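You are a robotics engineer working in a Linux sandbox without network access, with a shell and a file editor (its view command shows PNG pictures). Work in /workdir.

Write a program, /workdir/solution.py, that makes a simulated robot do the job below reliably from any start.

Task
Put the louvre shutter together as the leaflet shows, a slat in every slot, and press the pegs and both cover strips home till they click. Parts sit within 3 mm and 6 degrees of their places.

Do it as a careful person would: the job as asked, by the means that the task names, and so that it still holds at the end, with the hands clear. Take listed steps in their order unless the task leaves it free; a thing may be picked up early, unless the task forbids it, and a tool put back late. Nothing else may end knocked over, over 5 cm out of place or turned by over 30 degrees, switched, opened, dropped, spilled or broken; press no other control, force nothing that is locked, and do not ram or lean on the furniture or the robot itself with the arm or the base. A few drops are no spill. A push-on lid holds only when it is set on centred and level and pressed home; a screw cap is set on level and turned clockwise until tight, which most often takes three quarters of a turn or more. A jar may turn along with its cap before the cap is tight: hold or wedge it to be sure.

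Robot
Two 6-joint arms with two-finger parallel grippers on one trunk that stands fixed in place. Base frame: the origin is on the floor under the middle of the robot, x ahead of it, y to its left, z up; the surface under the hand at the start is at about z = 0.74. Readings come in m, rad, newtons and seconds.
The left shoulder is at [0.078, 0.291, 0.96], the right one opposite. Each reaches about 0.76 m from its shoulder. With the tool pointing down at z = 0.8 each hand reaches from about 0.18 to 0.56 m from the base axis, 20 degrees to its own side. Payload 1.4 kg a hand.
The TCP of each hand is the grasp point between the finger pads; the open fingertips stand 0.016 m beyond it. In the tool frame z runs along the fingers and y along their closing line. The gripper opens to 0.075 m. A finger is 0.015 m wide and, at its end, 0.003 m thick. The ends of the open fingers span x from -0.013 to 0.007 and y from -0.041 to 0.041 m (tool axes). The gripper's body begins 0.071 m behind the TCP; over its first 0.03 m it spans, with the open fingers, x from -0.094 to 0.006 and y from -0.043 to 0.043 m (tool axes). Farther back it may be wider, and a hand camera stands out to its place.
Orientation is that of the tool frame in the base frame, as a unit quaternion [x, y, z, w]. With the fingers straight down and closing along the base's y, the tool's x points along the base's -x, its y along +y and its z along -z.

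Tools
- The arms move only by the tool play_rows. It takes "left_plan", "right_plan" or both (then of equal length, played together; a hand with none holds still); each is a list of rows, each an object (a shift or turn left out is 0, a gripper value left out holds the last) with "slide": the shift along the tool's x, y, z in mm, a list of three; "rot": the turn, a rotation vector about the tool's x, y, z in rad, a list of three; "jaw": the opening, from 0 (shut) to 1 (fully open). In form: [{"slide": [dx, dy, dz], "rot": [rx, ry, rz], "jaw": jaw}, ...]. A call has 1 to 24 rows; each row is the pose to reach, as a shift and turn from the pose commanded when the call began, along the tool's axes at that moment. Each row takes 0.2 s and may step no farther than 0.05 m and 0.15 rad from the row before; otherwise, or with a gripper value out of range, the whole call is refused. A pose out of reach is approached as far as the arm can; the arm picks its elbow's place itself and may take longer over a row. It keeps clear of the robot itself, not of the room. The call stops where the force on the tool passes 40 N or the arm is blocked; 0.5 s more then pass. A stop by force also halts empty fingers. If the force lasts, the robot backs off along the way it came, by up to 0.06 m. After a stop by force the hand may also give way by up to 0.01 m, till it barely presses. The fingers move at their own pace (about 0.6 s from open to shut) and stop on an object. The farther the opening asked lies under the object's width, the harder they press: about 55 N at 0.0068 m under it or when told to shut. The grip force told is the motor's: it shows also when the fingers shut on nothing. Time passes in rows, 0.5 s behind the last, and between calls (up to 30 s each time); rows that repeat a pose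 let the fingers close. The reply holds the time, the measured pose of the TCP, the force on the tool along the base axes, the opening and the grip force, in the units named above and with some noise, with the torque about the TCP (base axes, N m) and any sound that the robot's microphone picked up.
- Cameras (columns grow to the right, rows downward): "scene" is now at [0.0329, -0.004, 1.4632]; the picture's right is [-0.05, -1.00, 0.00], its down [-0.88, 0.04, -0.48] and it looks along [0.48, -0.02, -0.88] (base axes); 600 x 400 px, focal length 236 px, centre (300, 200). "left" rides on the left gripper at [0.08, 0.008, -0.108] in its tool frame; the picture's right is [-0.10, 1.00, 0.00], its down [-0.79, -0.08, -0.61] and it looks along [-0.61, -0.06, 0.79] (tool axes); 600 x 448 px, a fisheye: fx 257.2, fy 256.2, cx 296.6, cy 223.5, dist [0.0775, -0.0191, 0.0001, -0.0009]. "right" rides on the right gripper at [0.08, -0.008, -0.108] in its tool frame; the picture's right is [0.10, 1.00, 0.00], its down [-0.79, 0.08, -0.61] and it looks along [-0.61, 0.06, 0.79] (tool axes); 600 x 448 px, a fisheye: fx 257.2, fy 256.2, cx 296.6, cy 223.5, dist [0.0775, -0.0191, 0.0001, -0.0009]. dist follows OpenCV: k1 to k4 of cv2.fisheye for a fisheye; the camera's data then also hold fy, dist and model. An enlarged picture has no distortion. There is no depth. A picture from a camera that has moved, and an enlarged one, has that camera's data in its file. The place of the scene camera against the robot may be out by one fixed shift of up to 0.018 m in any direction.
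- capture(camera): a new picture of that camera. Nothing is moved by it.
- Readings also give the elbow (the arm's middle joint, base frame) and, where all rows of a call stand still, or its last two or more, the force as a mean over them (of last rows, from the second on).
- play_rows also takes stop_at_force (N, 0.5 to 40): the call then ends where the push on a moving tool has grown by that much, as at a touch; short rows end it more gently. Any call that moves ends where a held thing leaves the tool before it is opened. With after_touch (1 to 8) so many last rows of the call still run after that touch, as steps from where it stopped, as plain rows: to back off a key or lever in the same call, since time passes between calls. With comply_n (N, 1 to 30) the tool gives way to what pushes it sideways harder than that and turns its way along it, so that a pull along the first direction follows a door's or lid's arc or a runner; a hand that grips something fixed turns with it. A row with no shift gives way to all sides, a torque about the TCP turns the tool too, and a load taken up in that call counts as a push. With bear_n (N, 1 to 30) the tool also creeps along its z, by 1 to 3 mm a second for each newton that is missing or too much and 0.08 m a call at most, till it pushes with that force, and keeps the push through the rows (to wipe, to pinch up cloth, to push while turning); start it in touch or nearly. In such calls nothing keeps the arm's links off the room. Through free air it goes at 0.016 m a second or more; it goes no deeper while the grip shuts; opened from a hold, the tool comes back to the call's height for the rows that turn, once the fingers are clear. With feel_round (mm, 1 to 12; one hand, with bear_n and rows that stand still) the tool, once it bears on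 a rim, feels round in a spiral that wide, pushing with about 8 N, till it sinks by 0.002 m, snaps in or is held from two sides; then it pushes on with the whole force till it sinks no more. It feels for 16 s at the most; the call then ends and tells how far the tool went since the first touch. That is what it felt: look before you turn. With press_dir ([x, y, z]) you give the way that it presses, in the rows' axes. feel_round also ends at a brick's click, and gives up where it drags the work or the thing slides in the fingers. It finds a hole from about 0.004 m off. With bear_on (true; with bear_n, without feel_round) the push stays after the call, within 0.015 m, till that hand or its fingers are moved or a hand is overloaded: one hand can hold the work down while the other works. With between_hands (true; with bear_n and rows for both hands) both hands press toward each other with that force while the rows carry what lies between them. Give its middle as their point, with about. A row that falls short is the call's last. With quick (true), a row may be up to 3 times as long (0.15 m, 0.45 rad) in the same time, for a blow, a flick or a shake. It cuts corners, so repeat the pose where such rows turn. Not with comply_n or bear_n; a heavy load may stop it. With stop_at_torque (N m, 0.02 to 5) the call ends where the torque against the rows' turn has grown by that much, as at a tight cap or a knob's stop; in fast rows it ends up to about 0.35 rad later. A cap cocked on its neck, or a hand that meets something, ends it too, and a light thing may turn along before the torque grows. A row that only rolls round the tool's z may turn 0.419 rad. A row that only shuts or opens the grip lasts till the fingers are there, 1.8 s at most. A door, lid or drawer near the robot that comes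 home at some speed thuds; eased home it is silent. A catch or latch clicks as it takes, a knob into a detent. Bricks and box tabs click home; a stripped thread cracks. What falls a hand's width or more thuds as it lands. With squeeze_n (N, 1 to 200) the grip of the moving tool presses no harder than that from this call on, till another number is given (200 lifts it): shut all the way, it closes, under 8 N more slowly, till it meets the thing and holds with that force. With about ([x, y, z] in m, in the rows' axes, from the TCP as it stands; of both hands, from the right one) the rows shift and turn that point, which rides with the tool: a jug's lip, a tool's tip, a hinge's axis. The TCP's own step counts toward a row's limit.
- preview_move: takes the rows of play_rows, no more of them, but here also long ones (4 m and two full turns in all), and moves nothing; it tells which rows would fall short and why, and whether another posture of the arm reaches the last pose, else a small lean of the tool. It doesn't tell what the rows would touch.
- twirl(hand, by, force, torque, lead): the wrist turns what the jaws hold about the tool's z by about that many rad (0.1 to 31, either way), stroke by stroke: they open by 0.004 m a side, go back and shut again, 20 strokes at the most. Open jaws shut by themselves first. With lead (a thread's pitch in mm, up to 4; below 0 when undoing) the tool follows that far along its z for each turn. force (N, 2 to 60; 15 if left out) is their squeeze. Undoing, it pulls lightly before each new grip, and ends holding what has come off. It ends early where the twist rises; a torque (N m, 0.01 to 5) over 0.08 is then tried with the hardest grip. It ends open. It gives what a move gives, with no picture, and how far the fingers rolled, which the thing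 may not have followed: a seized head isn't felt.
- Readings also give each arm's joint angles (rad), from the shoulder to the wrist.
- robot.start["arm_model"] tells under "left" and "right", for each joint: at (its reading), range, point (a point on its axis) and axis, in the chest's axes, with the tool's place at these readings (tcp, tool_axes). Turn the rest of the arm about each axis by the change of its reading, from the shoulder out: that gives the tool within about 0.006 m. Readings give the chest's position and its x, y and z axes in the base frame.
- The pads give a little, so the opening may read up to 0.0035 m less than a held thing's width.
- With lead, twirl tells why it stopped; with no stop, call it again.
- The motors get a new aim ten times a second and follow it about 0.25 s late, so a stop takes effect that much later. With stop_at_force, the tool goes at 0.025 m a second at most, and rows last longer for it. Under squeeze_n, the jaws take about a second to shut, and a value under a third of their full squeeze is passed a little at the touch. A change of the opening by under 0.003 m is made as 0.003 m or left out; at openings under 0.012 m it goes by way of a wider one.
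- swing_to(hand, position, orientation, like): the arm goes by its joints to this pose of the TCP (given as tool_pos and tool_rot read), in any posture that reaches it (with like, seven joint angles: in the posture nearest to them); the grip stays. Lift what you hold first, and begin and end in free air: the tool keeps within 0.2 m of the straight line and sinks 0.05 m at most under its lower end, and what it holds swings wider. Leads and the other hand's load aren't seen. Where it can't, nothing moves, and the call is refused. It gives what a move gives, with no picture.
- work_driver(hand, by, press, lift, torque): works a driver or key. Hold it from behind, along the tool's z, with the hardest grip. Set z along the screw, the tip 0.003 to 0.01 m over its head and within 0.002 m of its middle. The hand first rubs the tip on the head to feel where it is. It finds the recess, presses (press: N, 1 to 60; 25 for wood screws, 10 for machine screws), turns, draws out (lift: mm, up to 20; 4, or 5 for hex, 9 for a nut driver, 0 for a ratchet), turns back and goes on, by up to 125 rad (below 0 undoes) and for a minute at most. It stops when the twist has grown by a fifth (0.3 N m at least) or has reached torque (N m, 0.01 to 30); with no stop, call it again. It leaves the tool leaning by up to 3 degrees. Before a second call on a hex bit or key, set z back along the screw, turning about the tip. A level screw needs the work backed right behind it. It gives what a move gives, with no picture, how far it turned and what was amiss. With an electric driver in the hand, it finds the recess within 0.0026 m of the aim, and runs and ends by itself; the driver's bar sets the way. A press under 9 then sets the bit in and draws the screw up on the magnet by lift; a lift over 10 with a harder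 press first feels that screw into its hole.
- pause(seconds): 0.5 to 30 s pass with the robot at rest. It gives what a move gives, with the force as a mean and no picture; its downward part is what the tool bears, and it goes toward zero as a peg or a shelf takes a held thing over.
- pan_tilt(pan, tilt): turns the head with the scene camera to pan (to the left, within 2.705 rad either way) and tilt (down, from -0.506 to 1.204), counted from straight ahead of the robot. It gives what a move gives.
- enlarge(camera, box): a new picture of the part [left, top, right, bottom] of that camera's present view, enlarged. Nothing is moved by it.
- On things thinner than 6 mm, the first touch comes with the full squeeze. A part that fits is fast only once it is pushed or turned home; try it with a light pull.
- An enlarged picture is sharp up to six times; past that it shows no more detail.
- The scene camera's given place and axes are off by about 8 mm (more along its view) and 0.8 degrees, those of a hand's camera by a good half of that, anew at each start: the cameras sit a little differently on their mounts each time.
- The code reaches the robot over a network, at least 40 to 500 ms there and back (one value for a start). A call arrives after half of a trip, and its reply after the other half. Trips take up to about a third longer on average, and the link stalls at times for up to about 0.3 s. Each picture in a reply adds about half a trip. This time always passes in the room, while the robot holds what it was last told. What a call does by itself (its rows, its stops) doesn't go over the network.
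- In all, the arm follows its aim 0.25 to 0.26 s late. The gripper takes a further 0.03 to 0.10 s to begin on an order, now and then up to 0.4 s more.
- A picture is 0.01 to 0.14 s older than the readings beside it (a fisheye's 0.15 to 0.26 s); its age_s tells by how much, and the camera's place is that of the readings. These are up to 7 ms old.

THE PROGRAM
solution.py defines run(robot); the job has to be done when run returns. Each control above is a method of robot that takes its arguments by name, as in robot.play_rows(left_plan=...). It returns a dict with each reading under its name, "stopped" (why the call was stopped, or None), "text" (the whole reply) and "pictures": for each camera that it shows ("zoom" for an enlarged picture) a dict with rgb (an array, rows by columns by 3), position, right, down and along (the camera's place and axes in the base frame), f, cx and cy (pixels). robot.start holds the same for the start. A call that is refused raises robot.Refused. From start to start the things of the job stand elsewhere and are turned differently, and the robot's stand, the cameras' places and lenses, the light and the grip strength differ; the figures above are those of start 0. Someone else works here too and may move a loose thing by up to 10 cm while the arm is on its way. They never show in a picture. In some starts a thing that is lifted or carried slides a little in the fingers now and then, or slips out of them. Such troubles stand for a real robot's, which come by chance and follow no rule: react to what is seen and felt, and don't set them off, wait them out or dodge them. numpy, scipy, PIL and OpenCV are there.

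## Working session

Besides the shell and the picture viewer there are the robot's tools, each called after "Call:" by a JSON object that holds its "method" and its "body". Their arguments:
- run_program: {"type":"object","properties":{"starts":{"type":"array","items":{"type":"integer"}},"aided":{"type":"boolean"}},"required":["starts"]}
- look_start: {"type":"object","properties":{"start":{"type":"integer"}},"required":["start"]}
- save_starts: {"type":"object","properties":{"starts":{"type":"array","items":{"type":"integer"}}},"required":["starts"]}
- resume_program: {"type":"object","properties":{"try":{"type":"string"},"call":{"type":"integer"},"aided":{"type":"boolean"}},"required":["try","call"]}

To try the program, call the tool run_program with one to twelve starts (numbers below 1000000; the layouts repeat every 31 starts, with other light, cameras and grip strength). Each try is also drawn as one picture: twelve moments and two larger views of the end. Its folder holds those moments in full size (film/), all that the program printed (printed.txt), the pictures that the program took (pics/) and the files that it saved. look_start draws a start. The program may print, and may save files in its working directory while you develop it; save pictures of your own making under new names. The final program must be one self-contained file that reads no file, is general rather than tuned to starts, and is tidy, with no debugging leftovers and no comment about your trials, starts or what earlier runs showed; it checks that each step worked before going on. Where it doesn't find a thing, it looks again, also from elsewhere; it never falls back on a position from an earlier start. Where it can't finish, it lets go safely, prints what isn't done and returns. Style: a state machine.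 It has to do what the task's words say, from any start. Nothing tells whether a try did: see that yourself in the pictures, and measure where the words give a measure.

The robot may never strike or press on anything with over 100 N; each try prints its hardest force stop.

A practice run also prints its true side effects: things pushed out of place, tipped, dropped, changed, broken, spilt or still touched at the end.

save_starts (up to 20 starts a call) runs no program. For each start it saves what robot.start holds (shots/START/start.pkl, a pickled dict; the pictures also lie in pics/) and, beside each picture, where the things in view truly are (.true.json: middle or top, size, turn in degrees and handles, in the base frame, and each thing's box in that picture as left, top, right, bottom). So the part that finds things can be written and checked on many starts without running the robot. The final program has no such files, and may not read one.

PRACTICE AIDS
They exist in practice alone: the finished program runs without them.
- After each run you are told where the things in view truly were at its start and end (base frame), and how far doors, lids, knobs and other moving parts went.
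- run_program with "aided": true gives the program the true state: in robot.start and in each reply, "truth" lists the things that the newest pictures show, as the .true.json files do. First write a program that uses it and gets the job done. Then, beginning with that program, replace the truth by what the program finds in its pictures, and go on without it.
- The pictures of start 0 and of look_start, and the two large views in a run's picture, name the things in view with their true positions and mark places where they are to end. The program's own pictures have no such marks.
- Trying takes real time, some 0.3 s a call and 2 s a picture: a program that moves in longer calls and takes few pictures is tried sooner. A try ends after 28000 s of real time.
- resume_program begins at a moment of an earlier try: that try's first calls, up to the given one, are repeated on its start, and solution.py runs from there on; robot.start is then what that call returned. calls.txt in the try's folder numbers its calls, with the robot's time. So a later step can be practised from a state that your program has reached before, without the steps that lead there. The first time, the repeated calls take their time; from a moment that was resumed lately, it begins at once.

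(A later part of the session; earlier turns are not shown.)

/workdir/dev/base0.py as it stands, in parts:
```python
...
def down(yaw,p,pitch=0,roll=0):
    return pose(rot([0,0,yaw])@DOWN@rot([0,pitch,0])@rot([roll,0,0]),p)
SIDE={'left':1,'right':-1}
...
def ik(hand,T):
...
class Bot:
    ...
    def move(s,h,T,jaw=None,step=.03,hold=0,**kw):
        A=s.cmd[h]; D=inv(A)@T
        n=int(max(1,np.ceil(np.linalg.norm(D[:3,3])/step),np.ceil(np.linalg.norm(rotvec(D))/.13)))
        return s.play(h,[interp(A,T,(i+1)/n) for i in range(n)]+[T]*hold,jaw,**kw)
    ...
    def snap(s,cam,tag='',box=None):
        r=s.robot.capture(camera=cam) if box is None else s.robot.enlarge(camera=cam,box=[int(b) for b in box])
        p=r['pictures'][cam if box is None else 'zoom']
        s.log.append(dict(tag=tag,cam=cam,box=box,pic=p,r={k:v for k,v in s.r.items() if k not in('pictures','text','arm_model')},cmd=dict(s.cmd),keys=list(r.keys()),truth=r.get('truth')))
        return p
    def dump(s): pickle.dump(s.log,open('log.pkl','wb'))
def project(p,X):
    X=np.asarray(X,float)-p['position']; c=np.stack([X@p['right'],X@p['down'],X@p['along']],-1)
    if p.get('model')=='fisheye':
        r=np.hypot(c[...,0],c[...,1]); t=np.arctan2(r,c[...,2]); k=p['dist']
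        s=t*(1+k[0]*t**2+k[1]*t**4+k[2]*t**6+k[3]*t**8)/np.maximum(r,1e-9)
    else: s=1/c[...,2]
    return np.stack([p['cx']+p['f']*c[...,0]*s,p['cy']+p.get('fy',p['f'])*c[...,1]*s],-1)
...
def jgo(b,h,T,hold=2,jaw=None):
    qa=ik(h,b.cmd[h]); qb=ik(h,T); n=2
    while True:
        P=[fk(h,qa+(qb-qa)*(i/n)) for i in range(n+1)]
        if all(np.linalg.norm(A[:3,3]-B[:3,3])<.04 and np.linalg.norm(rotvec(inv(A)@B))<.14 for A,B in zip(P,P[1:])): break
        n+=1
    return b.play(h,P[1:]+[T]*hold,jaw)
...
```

View /tmp/a.png

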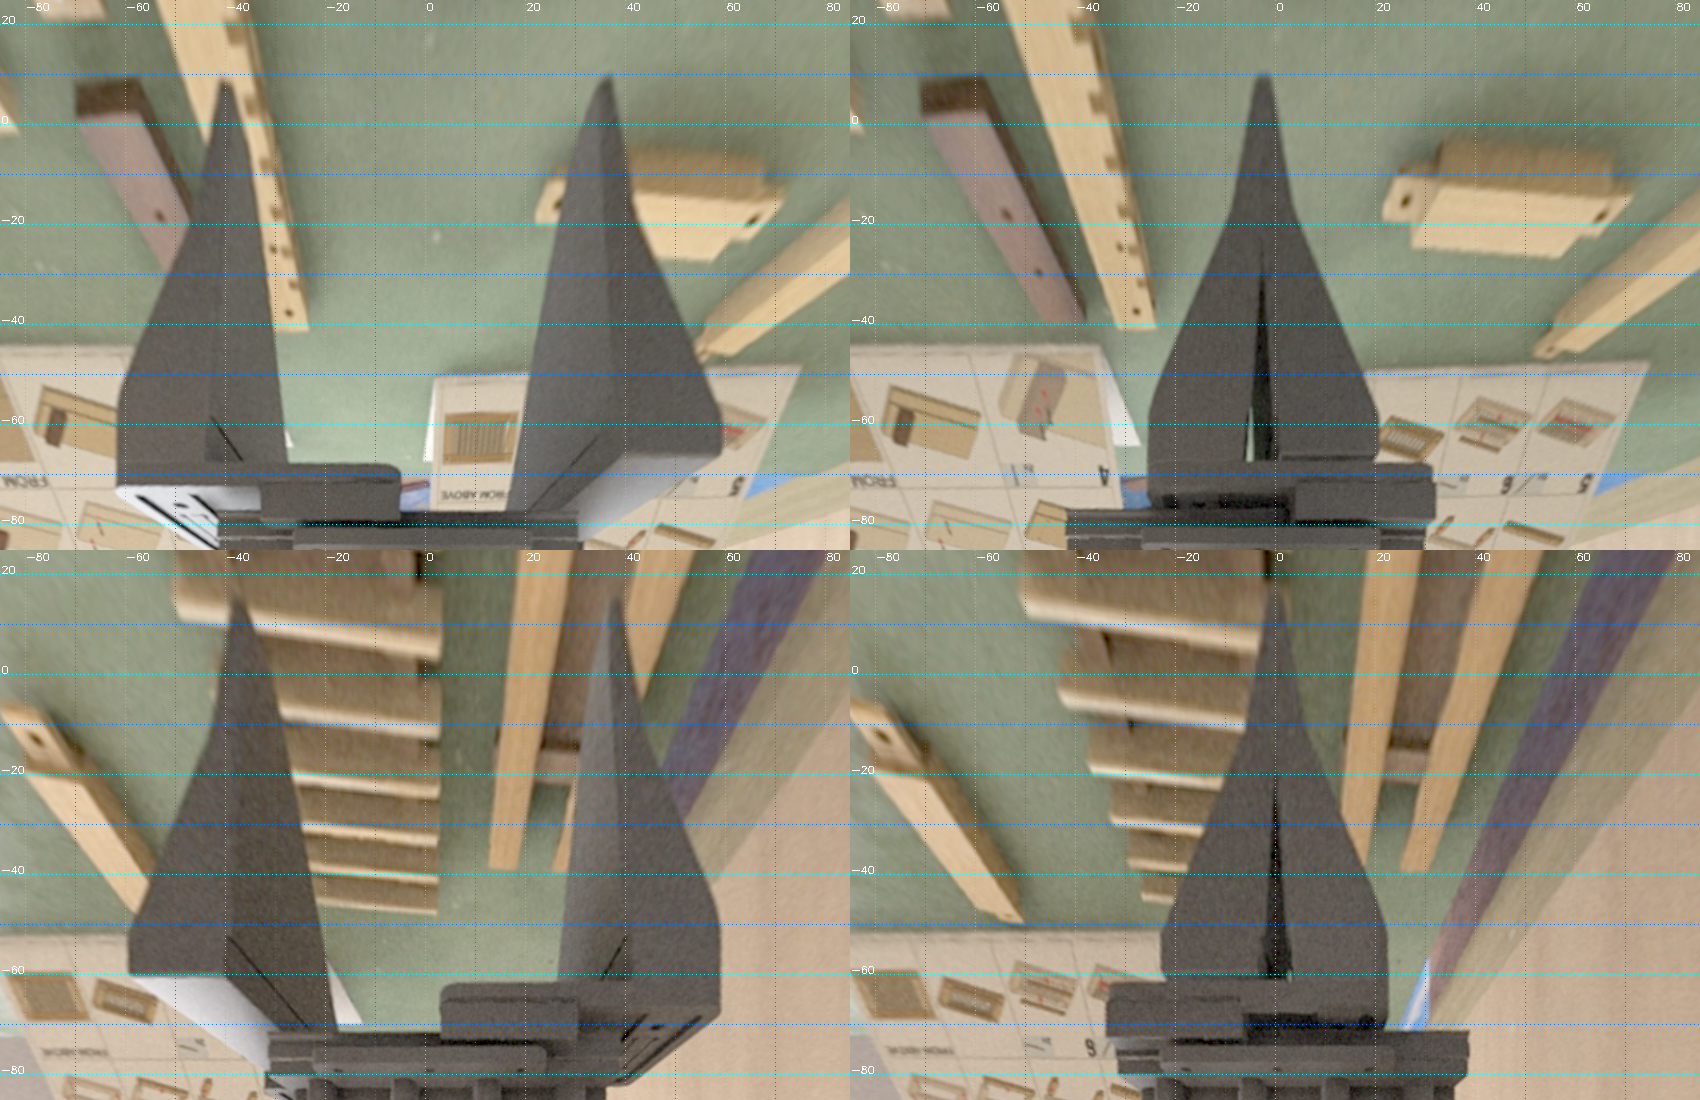

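```bash
cd /workdir; cat > dev/e4.py <<'EOF'
def run(robot):
    b=Bot(robot)
    park={h:down(0,[.18,.30*s,1.0],-.15) for h,s in SIDE.items()}
    for h in SIDE: b.move(h,park[h],hold=2)
    b.r=robot.pan_tilt(pan=-.08,tilt=1.0); b.r=robot.pause(seconds=.5)
    p=b.snap('scene','scene')
    for y0,y1 in ((-.1,.5),(-.62,-.02)):
        u=project(p,[[x,y,.76] for x in (.2,.84) for y in (y0,y1)])
        b.snap('scene','tile',np.r_[np.maximum(u.min(0),0),np.minimum(u.max(0),[600,400])])
    for h,s in SIDE.items():
        b.snap(h,'park'); b.snap(h,'fingers',[170,150,430,330])
        for T in (down(-s*.4,[.33,.1*s,.93],-.25),down(s*.7,[.38,.15*s,.9],-.1)):
            jgo(b,h,T,hold=4); b.snap(h,'look')
        jgo(b,h,park[h])
    b.dump()
EOF
python3 - <<'EOF'
exec(open('dev/base0.py').read())
for h,s in SIDE.items():
    for T in (down(0,[.18,.30*s,1.0],-.15),down(-s*.4,[.33,.1*s,.93],-.25),down(s*.7,[.38,.15*s,.9],-.1)): print(ik(h,T),T[:3,2])
EOF
cat dev/base0.py dev/e4.py > solution.py
```

```text
[-0.     -0.5486  2.1238  1.4164  1.5708  0.    ] [ 0.1494  0.     -0.9888]
[0.6365 0.1961 1.7946 0.9075 1.6288 0.2294] [ 0.2279 -0.0963 -0.9689]
[0.3708 0.3782 1.6794 1.036  1.6585 1.0687] [ 0.0764  0.0643 -0.995 ]
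[ 0.     -0.5486  2.1238  1.4164  1.5708 -0.    ] [ 0.1494  0.     -0.9888]
[0.6365 0.1961 1.7946 0.9075 1.6288 0.2294] [ 0.2279  0.0963 -0.9689]
[0.3708 0.3782 1.6794 1.036  1.6585 1.0687] [ 0.0764 -0.0643 -0.995 ]
```

```bash
cd /workdir; ls; ls dev src runs; cat dev/base0.py; cat dev/e4.py
```

```text
dev
lay.py
mont.py
pics
runs
shots
solution.py
src
start0
dev:
base0.py
c1.py
c2.py
e1.py
e2.py
e3.py
e4.py
f1.py
g1.py
g2.py
k0.py
s1.py
show.py
t_ik.py
vis0.py

runs:
002_start1
003_start0
004_start0
005_start0
006_start0
007_start0
008_start0
009_start0
010_start0

src:
import numpy as np, pickle, time
from scipy.spatial.transform import Rotation as Rot
np.set_printoptions(precision=4,suppress=True,linewidth=160)
def pose(R,p):
    T=np.eye(4);T[:3,:3]=R;T[:3,3]=p;return T
def rot(v): return Rot.from_rotvec(np.asarray(v,float)).as_matrix()
def rotvec(R): return Rot.from_matrix(R[:3,:3]).as_rotvec()
def inv(T):
    return pose(T[:3,:3].T,-T[:3,:3].T@T[:3,3])
DOWN=np.diag([-1.,1,-1])
def down(yaw,p,pitch=0,roll=0):
    return pose(rot([0,0,yaw])@DOWN@rot([0,pitch,0])@rot([roll,0,0]),p)
SIDE={'left':1,'right':-1}
LO=np.array([-2.583,-1.536,.035,-1.536,.035,-2.059]);HI=np.array([3.019,2.059,3.054,1.536,3.107,2.059])
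def fk(hand,q,chain=False):
    s=SIDE[hand]
    T0=pose(rot([0,0,-s*q[0]]),[.06,.3*s,.96])
    T1=T0@pose(rot([0,q[1],0]),[.02,0,0])
    T2=T1@pose(rot([0,q[2]-np.pi/2,0]),[0,0,.264])
    T3=T2@pose(rot([0,q[3]-np.pi/2,0]),[.245,0,.06])
    T4=T3@pose(rot([s*(q[4]-np.pi/2),0,0]),[0,0,-.074])
    T5=T4@pose(rot([0,0,s*q[5]]),[0,0,0])
    T6=T5@pose(DOWN,[-.044,0,-.1663])
    return [T0,T1,T2,T3,T4,T5,T6] if chain else T6
def ik(hand,T):
    s=SIDE[hand]
    Q=T[:3,3]-.044*T[:3,0]-.1663*T[:3,2]-[.06,.3*s,.96]
    az=np.arctan2(Q[1],Q[0]); R=rot([0,0,-az])@T[:3,:3]; z=R[:,2]
    roll=np.arcsin(np.clip(z[1],-1,1)); phi=np.arctan2(-z[0],-z[2])
    r=np.hypot(Q[0],Q[1])-.02+.074*np.sin(phi); h=Q[2]+.074*np.cos(phi)
    l1,l2=.264,np.hypot(.245,.06)
    c=(r*r+h*h-l1*l1-l2*l2)/(2*l1*l2)
    if abs(c)>1: return None
    b=np.arccos(c)
    q1=np.arctan2(r,h)-np.arctan2(l2*np.sin(b),l1+l2*np.cos(b)); q2=b+np.arctan2(.06,.245)
    M=(rot([0,phi,0])@rot([roll,0,0])).T@R@DOWN
    q=np.array([-s*az,q1,q2,phi+np.pi-q1-q2,np.pi/2+s*roll,s*np.arctan2(M[1,0],M[0,0])])
    return q if np.all(q>LO) and np.all(q<HI) else None
def tool(r,h): return pose(Rot.from_quat(r[h+'_tool_rot']).as_matrix(),r[h+'_tool_pos'])
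def joints(r,h): return np.delete(np.array(r[h+'_joint angles']),2)
def row(D,jaw=None):
    d={'slide':[float(x) for x in D[:3,3]*1000],'rot':[float(x) for x in rotvec(D)]}
    if jaw is not None: d['jaw']=float(jaw)
    return d
def interp(A,B,t):
    return pose(A[:3,:3]@rot(t*rotvec(A[:3,:3].T@B[:3,:3])),A[:3,3]+t*(B[:3,3]-A[:3,3]))
class Bot:
    def __init__(s,robot):
        s.robot=robot; s.r=robot.start; s.cmd={h:tool(s.r,h) for h in SIDE}; s.log=[]
    def T(s,h): return tool(s.r,h)
    def play(s,h,poses,jaw=None,**kw):
        for i in range(0,len(poses),24):
            ch=poses[i:i+24]
            s.r=s.robot.play_rows(**{h+'_plan':[row(inv(s.cmd[h])@P,jaw) for P in ch]},**kw)
            s.cmd[h]=ch[-1]
            if s.r['stopped']:
                print('stopped',s.r['stopped']); s.cmd[h]=s.T(h); break
        return s.r
    def move(s,h,T,jaw=None,step=.03,hold=0,**kw):
        A=s.cmd[h]; D=inv(A)@T
        n=int(max(1,np.ceil(np.linalg.norm(D[:3,3])/step),np.ceil(np.linalg.norm(rotvec(D))/.13)))
        return s.play(h,[interp(A,T,(i+1)/n) for i in range(n)]+[T]*hold,jaw,**kw)
    def swing(s,h,T):
        s.r=s.robot.swing_to(hand=h,position=list(T[:3,3]),orientation=list(Rot.from_matrix(T[:3,:3]).as_quat())); s.cmd[h]=T
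        if s.r['stopped']: print('stopped',s.r['stopped'])
    def snap(s,cam,tag='',box=None):
        r=s.robot.capture(camera=cam) if box is None else s.robot.enlarge(camera=cam,box=[int(b) for b in box])
        p=r['pictures'][cam if box is None else 'zoom']
        s.log.append(dict(tag=tag,cam=cam,box=box,pic=p,r={k:v for k,v in s.r.items() if k not in('pictures','text','arm_model')},cmd=dict(s.cmd),keys=list(r.keys()),truth=r.get('truth')))
        return p
    def dump(s): pickle.dump(s.log,open('log.pkl','wb'))
def project(p,X):
    X=np.asarray(X,float)-p['position']; c=np.stack([X@p['right'],X@p['down'],X@p['along']],-1)
    if p.get('model')=='fisheye':
        r=np.hypot(c[...,0],c[...,1]); t=np.arctan2(r,c[...,2]); k=p['dist']
        s=t*(1+k[0]*t**2+k[1]*t**4+k[2]*t**6+k[3]*t**8)/np.maximum(r,1e-9)
    else: s=1/c[...,2]
    return np.stack([p['cx']+p['f']*c[...,0]*s,p['cy']+p.get('fy',p['f'])*c[...,1]*s],-1)
def boxat(p,X,w):
    u=project(p,X); H,W=p['rgb'].shape[:2]; h=w*H/W
    x=np.clip(u[0]-w/2,0,W-w); y=np.clip(u[1]-h/2,0,H-h)
    return [x,y,x+w,y+h]
def jgo(b,h,T,hold=2,jaw=None):
    qa=ik(h,b.cmd[h]); qb=ik(h,T); n=2
    while True:
        P=[fk(h,qa+(qb-qa)*(i/n)) for i in range(n+1)]
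        if all(np.linalg.norm(A[:3,3]-B[:3,3])<.04 and np.linalg.norm(rotvec(inv(A)@B))<.14 for A,B in zip(P,P[1:])): break
        n+=1
    return b.play(h,P[1:]+[T]*hold,jaw)
def jac(h,q):
    T=fk(h,q); J=[]
    for j in range(6):
        d=np.zeros(6); d[j]=1e-6; U=fk(h,q+d); J.append(np.r_[U[:3,3]-T[:3,3],rotvec(U@inv(T))]/1e-6)
    return np.array(J).T
def run(robot):
    b=Bot(robot)
    park={h:down(0,[.18,.30*s,1.0],-.15) for h,s in SIDE.items()}
    for h in SIDE: b.move(h,park[h],hold=2)
    b.r=robot.pan_tilt(pan=-.08,tilt=1.0); b.r=robot.pause(seconds=.5)
    p=b.snap('scene','scene')
    for y0,y1 in ((-.1,.5),(-.62,-.02)):
        u=project(p,[[x,y,.76] for x in (.2,.84) for y in (y0,y1)])
        b.snap('scene','tile',np.r_[np.maximum(u.min(0),0),np.minimum(u.max(0),[600,400])])
    for h,s in SIDE.items():
        b.snap(h,'park'); b.snap(h,'fingers',[170,150,430,330])
        for T in (down(-s*.4,[.33,.1*s,.93],-.25),down(s*.7,[.38,.15*s,.9],-.1)):
            jgo(b,h,T,hold=4); b.snap(h,'look')
        jgo(b,h,park[h])
    b.dump()
```

```bash
cd /workdir; cat dev/vis0.py; cat dev/show.py; cat dev/c2.py; cat lay.py
```

```text
import cv2
def move6(d): return pose(rot(d[3:]),d[:3])
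def diff6(A,B):
    D=inv(A)@B; return np.r_[D[:3,3],rotvec(D)]
def apply(T,X): return np.asarray(X,float)@T[:3,:3].T+T[:3,3]
class Node:
    def __init__(s,T,sigma=None,parent=None,shape=None):
        s.T=T.copy(); s.prior=T.copy(); s.parent=parent; s.shape=shape
        s.sigma=None if sigma is None else np.maximum(np.asarray(sigma,float),1e-6)
    def world(s): return s.T if s.parent is None else s.parent.world()@s.T
    def chain(s): return [s]+(s.parent.chain() if s.parent else [])
def campose(p):
    U,_,V=np.linalg.svd(np.c_[p['right'],p['down'],p['along']]); return pose(U@V,p['position'])
class View:
    def __init__(s,p,node):
        s.p=p; s.node=node; f=p['rgb'].astype(np.float32); s.h,s.w=f.shape[:2]
        s.val=cv2.GaussianBlur(f[...,0]-.5*f[...,1],(0,0),.6)
    def lens(s,c):
        p=s.p
        if p.get('model')=='fisheye':
            r=np.hypot(c[...,0],c[...,1]); t=np.arctan2(r,c[...,2]); k=p['dist']; t2=t*t
            g=t*(1+t2*(k[0]+t2*(k[1]+t2*(k[2]+t2*k[3]))))/np.maximum(r,1e-9)
        else: g=1/np.maximum(c[...,2],1e-3)
        return np.stack([p['cx']+p['f']*c[...,0]*g,p['cy']+p.get('fy',p['f'])*c[...,1]*g],-1)-OFF
    def project(s,X): return s.lens(apply(inv(s.node.world()),X))
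    def rays(s,u):
        p=s.p; u=np.asarray(u,float)+OFF; x=(u[...,0]-p['cx'])/p['f']; y=(u[...,1]-p['cy'])/p.get('fy',p['f'])
        if p.get('model')=='fisheye':
            d=np.maximum(np.hypot(x,y),1e-9); t=d.copy(); k=p['dist']
            for _ in range(8):
                t2=t*t; t=d/(1+t2*(k[0]+t2*(k[1]+t2*(k[2]+t2*k[3]))))
            c=np.stack([x/d*np.sin(t),y/d*np.sin(t),np.cos(t)],-1)
        else: c=np.stack([x,y,np.ones_like(x)],-1)
        return c@s.node.world()[:3,:3].T
    def onplane(s,u,T,axis=2,at=0):
        I=inv(T); o=apply(I,s.node.world()[:3,3]); d=s.rays(u)@I[:3,:3].T
        return o+d*((at-o[axis])/d[...,axis])[...,None]
OFF=0.5
def sample(img,u):
    return cv2.remap(img,u[...,0].astype(np.float32),u[...,1].astype(np.float32),cv2.INTER_LINEAR,borderMode=cv2.BORDER_REPLICATE)
class Shape:
    def __init__(s): s.rows=[]
    def edge(s,A,B,n1,n2,step=.003,skip=.001):
        A,B,n1,n2=(np.asarray(v,float) for v in (A,B,n1,n2)); L=np.linalg.norm(B-A); t=(B-A)/L
        u=np.cross(n1,t); u=u if u@n2<0 else -u
        n=max(1,int(round((L-2*skip)/step)))
        for a in skip+(np.arange(n)+.5)/n*(L-2*skip): s.rows.append(np.r_[A+a*t,t,u,n1,n2])
    def box(s,lo,hi):
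        E=np.eye(3); lim=np.array([lo,hi],float)
        for a in range(3):
            for b in range(3):
                if a==b: continue
                c=3-a-b
                for i in (0,1):
                    for j in (0,1):
                        A=E[a]*lim[i,a]+E[b]*lim[j,b]
                        s.edge(A+E[c]*lim[0,c],A+E[c]*lim[1,c],E[a]*(2*i-1),E[b]*(2*j-1))
        return s
    def done(s):
        r=np.array(s.rows); s.P,s.D,s.U,s.N1,s.N2=(r[:,3*i:3*i+3] for i in range(5)); return s
def match(v,b,reach,mincon=4):
    S=b.shape; W=b.world(); C=inv(v.node.world())@W; eye=inv(C)[:3,3]
    e=eye-S.P; e/=np.linalg.norm(e,axis=1)[:,None]
    f1=(e*S.N1).sum(1); f2=(e*S.N2).sum(1); up=(S.N1-S.N2)@W[2,:3]
    ok=(f1>.12)&((f2<-.02)|(up>.5))
    idx=np.flatnonzero(ok); P=S.P[idx]
    u=v.lens(apply(C,P)); t=v.lens(apply(C,P+1e-4*S.D[idx]))-u; t/=np.linalg.norm(t,axis=1)[:,None]+1e-12
    n=np.c_[-t[:,1],t[:,0]]; n*=np.sign((n*(v.lens(apply(C,P+1e-4*S.U[idx]))-u)).sum(1))[:,None]
    k=(u[:,0]>4)&(u[:,0]<v.w-5)&(u[:,1]>4)&(u[:,1]<v.h-5)&(apply(C,P)[:,2]>0)
    idx,u,t,n=idx[k],u[k],t[k],n[k]
    if len(idx)==0: return None
    o=np.arange(-reach-1.5,reach+1.51,.5)
    prof=sum(sample(v.val,u[:,None]+o[None,:,None]*n[:,None]+a*t[:,None]) for a in (-1,0,1))/3
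    g=(prof[:,4:]-prof[:,:-4]); o=o[2:-2]
    j=1+np.argmax((g*np.exp(-.5*(o/reach)**2))[:,1:-1],1); r=np.arange(len(j))
    for _ in range(2): j=np.clip(j+(g[r,j+1]>g[r,j])-(g[r,j-1]>g[r,j]).astype(int),1,len(o)-2)
    a,c,d=g[r,j-1],g[r,j],g[r,j+1]
    off=o[j]+.5*np.clip(.5*(a-d)/np.minimum(a-2*c+d,-1e-6),-1,1)
    k=(c>mincon)&(c>=a)&(c>=d)
    return dict(v=v,b=b,idx=idx[k],n=n[k],m=u[k]+off[k,None]*n[k],con=c[k],total=len(idx),u=u)
def solve(pairs,reaches=(12,8,5,3,2,2)):
    nodes=[]
    for v,b in pairs:
        for n in v.node.chain()+b.chain():
            if n.sigma is not None and n not in nodes: nodes.append(n)
    for reach in reaches:
        M=[m for m in (match(v,b,reach) for v,b in pairs) if m and len(m['idx'])]
        for it in range(3):
            H=np.zeros((6*len(nodes),)*2); g=np.zeros(len(H))
            for i,n in enumerate(nodes):
                s=slice(6*i,6*i+6); H[s,s]+=np.diag(n.sigma**-2.); g[s]+=diff6(n.T,n.prior)*n.sigma**-2.
            for m in M:
                v,b=m['v'],m['b']; X=apply(b.world(),b.shape.P[m['idx']]); u=v.project(X)
                G=np.stack([((v.project(X+1e-5*e)-u)*m['n']).sum(1)/1e-5 for e in np.eye(3)],1)
                r=((m['m']-u)*m['n']).sum(1); m['r']=r
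                J=np.zeros((len(r),len(H)))
                for i,n in enumerate(nodes):
                    sg=(n in b.chain())-(n in v.node.chain())
                    if sg:
                        W=n.world(); Gl=G@W[:3,:3]; J[:,6*i:6*i+6]=sg*np.c_[Gl,np.cross(apply(inv(W),X),Gl)]
                sc=max(.5,reach/3/(1+it/2)); w=np.minimum(m['con']/15,1)/(1+(r/sc)**2)**2/max(1,sc)**2
                H+=J.T@(J*w[:,None]); g+=J.T@(w*r)
            d=np.linalg.solve(H,g)
            for i,n in enumerate(nodes): n.T=n.T@move6(d[6*i:6*i+6])
    cov=np.linalg.inv(H)
    for i,n in enumerate(nodes): n.cov=cov[6*i:6*i+6,6*i:6*i+6]
    return M
def draw(v,M,sc=1):
    im=cv2.resize(v.p['rgb'],None,fx=sc,fy=sc,interpolation=cv2.INTER_CUBIC)
    for m in M:
        if m['v'] is v:
            for u in m['u']: cv2.circle(im,tuple(np.round((u+.5)*sc-.5).astype(int).tolist()),1,(0,80,255),-1)
            for u,r in zip(m['m'],m['r']): cv2.circle(im,tuple(np.round((u+.5)*sc-.5).astype(int).tolist()),1,(0,255,0) if abs(r)<1 else (255,0,0),-1)
    return im
def flat(x,y,z,yaw): return pose(rot([0,0,yaw]),[x,y,z])
def rectify(v,T,ax,lim,res,at=0):
    a=np.arange(lim[0],lim[1],res); b=np.arange(lim[2],lim[3],res)[::-1]
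    X=np.full((len(b),len(a),3),float(at)); X[...,ax[0]]=a[None]; X[...,ax[1]]=b[:,None]
    u=v.project(apply(T,X)); im=cv2.remap(v.p['rgb'],u[...,0].astype(np.float32),u[...,1].astype(np.float32),cv2.INTER_CUBIC)
    return im,a,b
def grid(im,a,b,step=.005):
    im=im.copy()
    for x in np.arange(np.ceil(a.min()/step),a.max()/step):
        i=int(np.argmin(abs(a-x*step))); im[::4,i]=(0,255,255) if x%2==0 else (0,120,255)
        if x%2==0: cv2.putText(im,f'{x*step*1000:.0f}',(i+1,10),0,.35,(255,255,255))
    for y in np.arange(np.ceil(b.min()/step),b.max()/step):
        i=int(np.argmin(abs(b-y*step))); im[i,::4]=(0,255,255) if y%2==0 else (0,120,255)
        if y%2==0: cv2.putText(im,f'{y*step*1000:.0f}',(1,i-1),0,.35,(255,255,255))
    return im
def save(ims,cols=1,fn='/tmp/a.png'):
    w=max(i.shape[1] for i in ims); rows=[]
    for k in range(0,len(ims),cols):
        h=max(i.shape[0] for i in ims[k:k+cols]); r=np.zeros((h,w*cols,3),np.uint8)
        for j,i in enumerate(ims[k:k+cols]): r[:i.shape[0],j*w:j*w+i.shape[1]]=i
        rows.append(r)
    cv2.imwrite(fn,np.vstack(rows)[...,::-1])
X_,Y_,Z_=np.eye(3)
def poly(s,pts,n1,step=.003):
    pts=np.asarray(pts,float)
    for A,B in zip(pts,np.roll(pts,-1,0)):
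        o=np.cross(B-A,n1); s.edge(A,B,n1,o/np.linalg.norm(o),step)
def hole(s,c,r,n=12):
    for a in np.arange(n)*2*np.pi/n:
        u=np.array([np.cos(a),np.sin(a),0]); s.rows.append(np.r_[np.asarray(c)+r*u,np.cross(Z_,u),u,Z_,-u])
SLOTS=-.08757+.025*np.arange(9)
def stile(sg):
    s=Shape().box([-.155,-.018,-.016],[.155,.018,.016])
    s.rows=[r for r in s.rows if not(r[11]>.5 and r[1]<-.0179 and np.min(abs(r[0]-SLOTS))<.0054)]
    for x in SLOTS:
        s.edge([x-.0044,-.01,.016],[x+.0044,-.01,.016],Z_,-Y_)
        for d in (-1,1): s.edge([x+d*.0044,-.018,.016],[x+d*.0044,-.01,.016],Z_,-d*X_,.002)
    for d in (-1,1): hole(s,[d*.137,-.004,.016],.0042); hole(s,[d*.085,-.005,.016],.00325,10)
    if sg<0: s.rows=[r*np.tile([1,-1,1],5) for r in s.rows]
    return s.done()
def rail():
    s=Shape().box([-.018,-.06,-.016],[.018,.06,.016])
    for d in (-1,1):
        hole(s,[0,d*.074,.005],.0043)
        for e in (-1,1): s.edge([e*.012,d*.064,.005],[e*.012,d*.084,.005],Z_,e*X_)
    return s.done()
import pickle,sys,numpy as np
from PIL import Image,ImageDraw
L=pickle.load(open(sys.argv[1]+'/log.pkl','rb'))
cols=int(sys.argv[2]); sc=float(sys.argv[3]); idx=[int(a) for a in sys.argv[4:]]
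if not idx:
    for i,l in enumerate(L): print(i,l['tag'],l['cam'],l['box'] and np.round(l['box']),l['pic']['rgb'].shape,l['pic']['f'],l['pic']['cx'],l['pic']['cy'])
    sys.exit()
ims=[Image.fromarray(L[i]['pic']['rgb']) for i in idx]
ims=[i.resize((int(i.width*sc),int(i.height*sc)),Image.LANCZOS) for i in ims]
w=max(i.width for i in ims);h=max(i.height for i in ims)
M=Image.new('RGB',(w*cols,h*((len(ims)+cols-1)//cols)))
for k,i in enumerate(ims):
    ImageDraw.Draw(i).text((3,3),f"{idx[k]} {L[idx[k]]['tag']}",fill=(255,255,0)); M.paste(i,((k%cols)*w,(k//cols)*h))
M.save('/tmp/a.png')
exec(open('dev/base0.py').read());exec(open('dev/vis0.py').read())
from scipy.optimize import least_squares
res=pickle.load(open('/tmp/cal0.pkl','rb'))
def grav(h,q):
    C=fk(h,q,True)
    ms=[(1,1.4,[0,0,.13]),(2,1.0,[.12,0,.05]),(3,.45,[0,0,-.04]),(4,.4,[0,0,-.01]),(6,.7,[-.04,0,-.1])]
    ax=[Z_*-SIDE[h],Y_,Y_,Y_,X_*SIDE[h],Z_*SIDE[h]]
    return np.array([sum(np.cross(apply(C[k],c)-C[j][:3,3],[0,0,-9.8*m])@(C[j][:3,:3]@ax[j]) for k,m,c in ms if k>=j) for j in range(6)])
for h in SIDE:
    D=[r for r in res if r['h']==h and r['tag']=='cal' and r['s']>350]
    for r in D: r['g']=grav(h,r['q']); r['q2']=ik(h,r['tool'])
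    for name,use in (('offs+cam',range(12)),('+grav',range(18)),('+sign',range(24)),('+base',range(30)),('+scale',range(36))):
        sig=np.r_[[.05]*6,[.005]*3,[.01]*3,[.005]*6,[.01]*6,[.005]*3,[.01]*3,[.02]*6]; use=list(use)
        def f(y,raw=False):
            x=np.zeros(36); x[use]=y; o=[]
            for r in D:
                q=r['q2']+x[:6]+x[12:18]*r['g']+x[18:24]*np.tanh(r['g']/.1)+x[30:36]*(r['q2']-[.5,.6,1.5,1,1.57,0])
                T=move6(x[24:30])@fk(h,q)@inv(r['tool'])@r['T0']@move6(x[6:12]); E=inv(r['T0'])@r['tool']
                o.append(diff6(T@E,r['T']@E))
            o=np.array(o)
            return o if raw else np.r_[(o/[.001,.001,.001,.004,.004,.004]).ravel(),y/sig[use]]
        s=least_squares(f,np.zeros(len(use)),loss='soft_l1')
        print(h,name,len(D),'rms',np.round(np.median(abs(f(s.x,True)),0)*1.48e3,1),'max',np.round(abs(f(s.x,True)).max(0)*1e3,1)); print(np.round(s.x.reshape(-1,6)*1e3,1))
import json,pickle,sys,numpy as np
for s in map(int,sys.argv[1:]):
    th={}
    for c in ('scene','left','right'):
        for t in json.load(open(f'shots/{s}/pics/000_{c}.true.json'))['things']:
            th[(t['name'],tuple(t['centre']))]=t
    out=f'{s}: '
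    by={}
    for (n,c),t in th.items(): by.setdefault(n,[]).append(t)
    for n,l in by.items():
        if 'slat' in n or 'peg' in n:
            l.sort(key=lambda t:t['centre'])
            out+=f" {n.split()[-1]}x{len(l)} {l[0]['centre'][:2]}..{l[-1]['centre'][:2]} y{l[0]['yaw']:.0f};"
        else:
            for t in l: out+=f" {n.split()[-1]} {t['centre']} y{t['yaw']:.0f}"+(f" tilt{t['tilt']}" if t['tilt'] else '')+";"
    print(out)
    sizes={(n,tuple(t['size'])) for (n,c),t in th.items()}
    if s==0: s0=sizes
    elif sizes-s0: print('    new sizes',sizes-s0)
```

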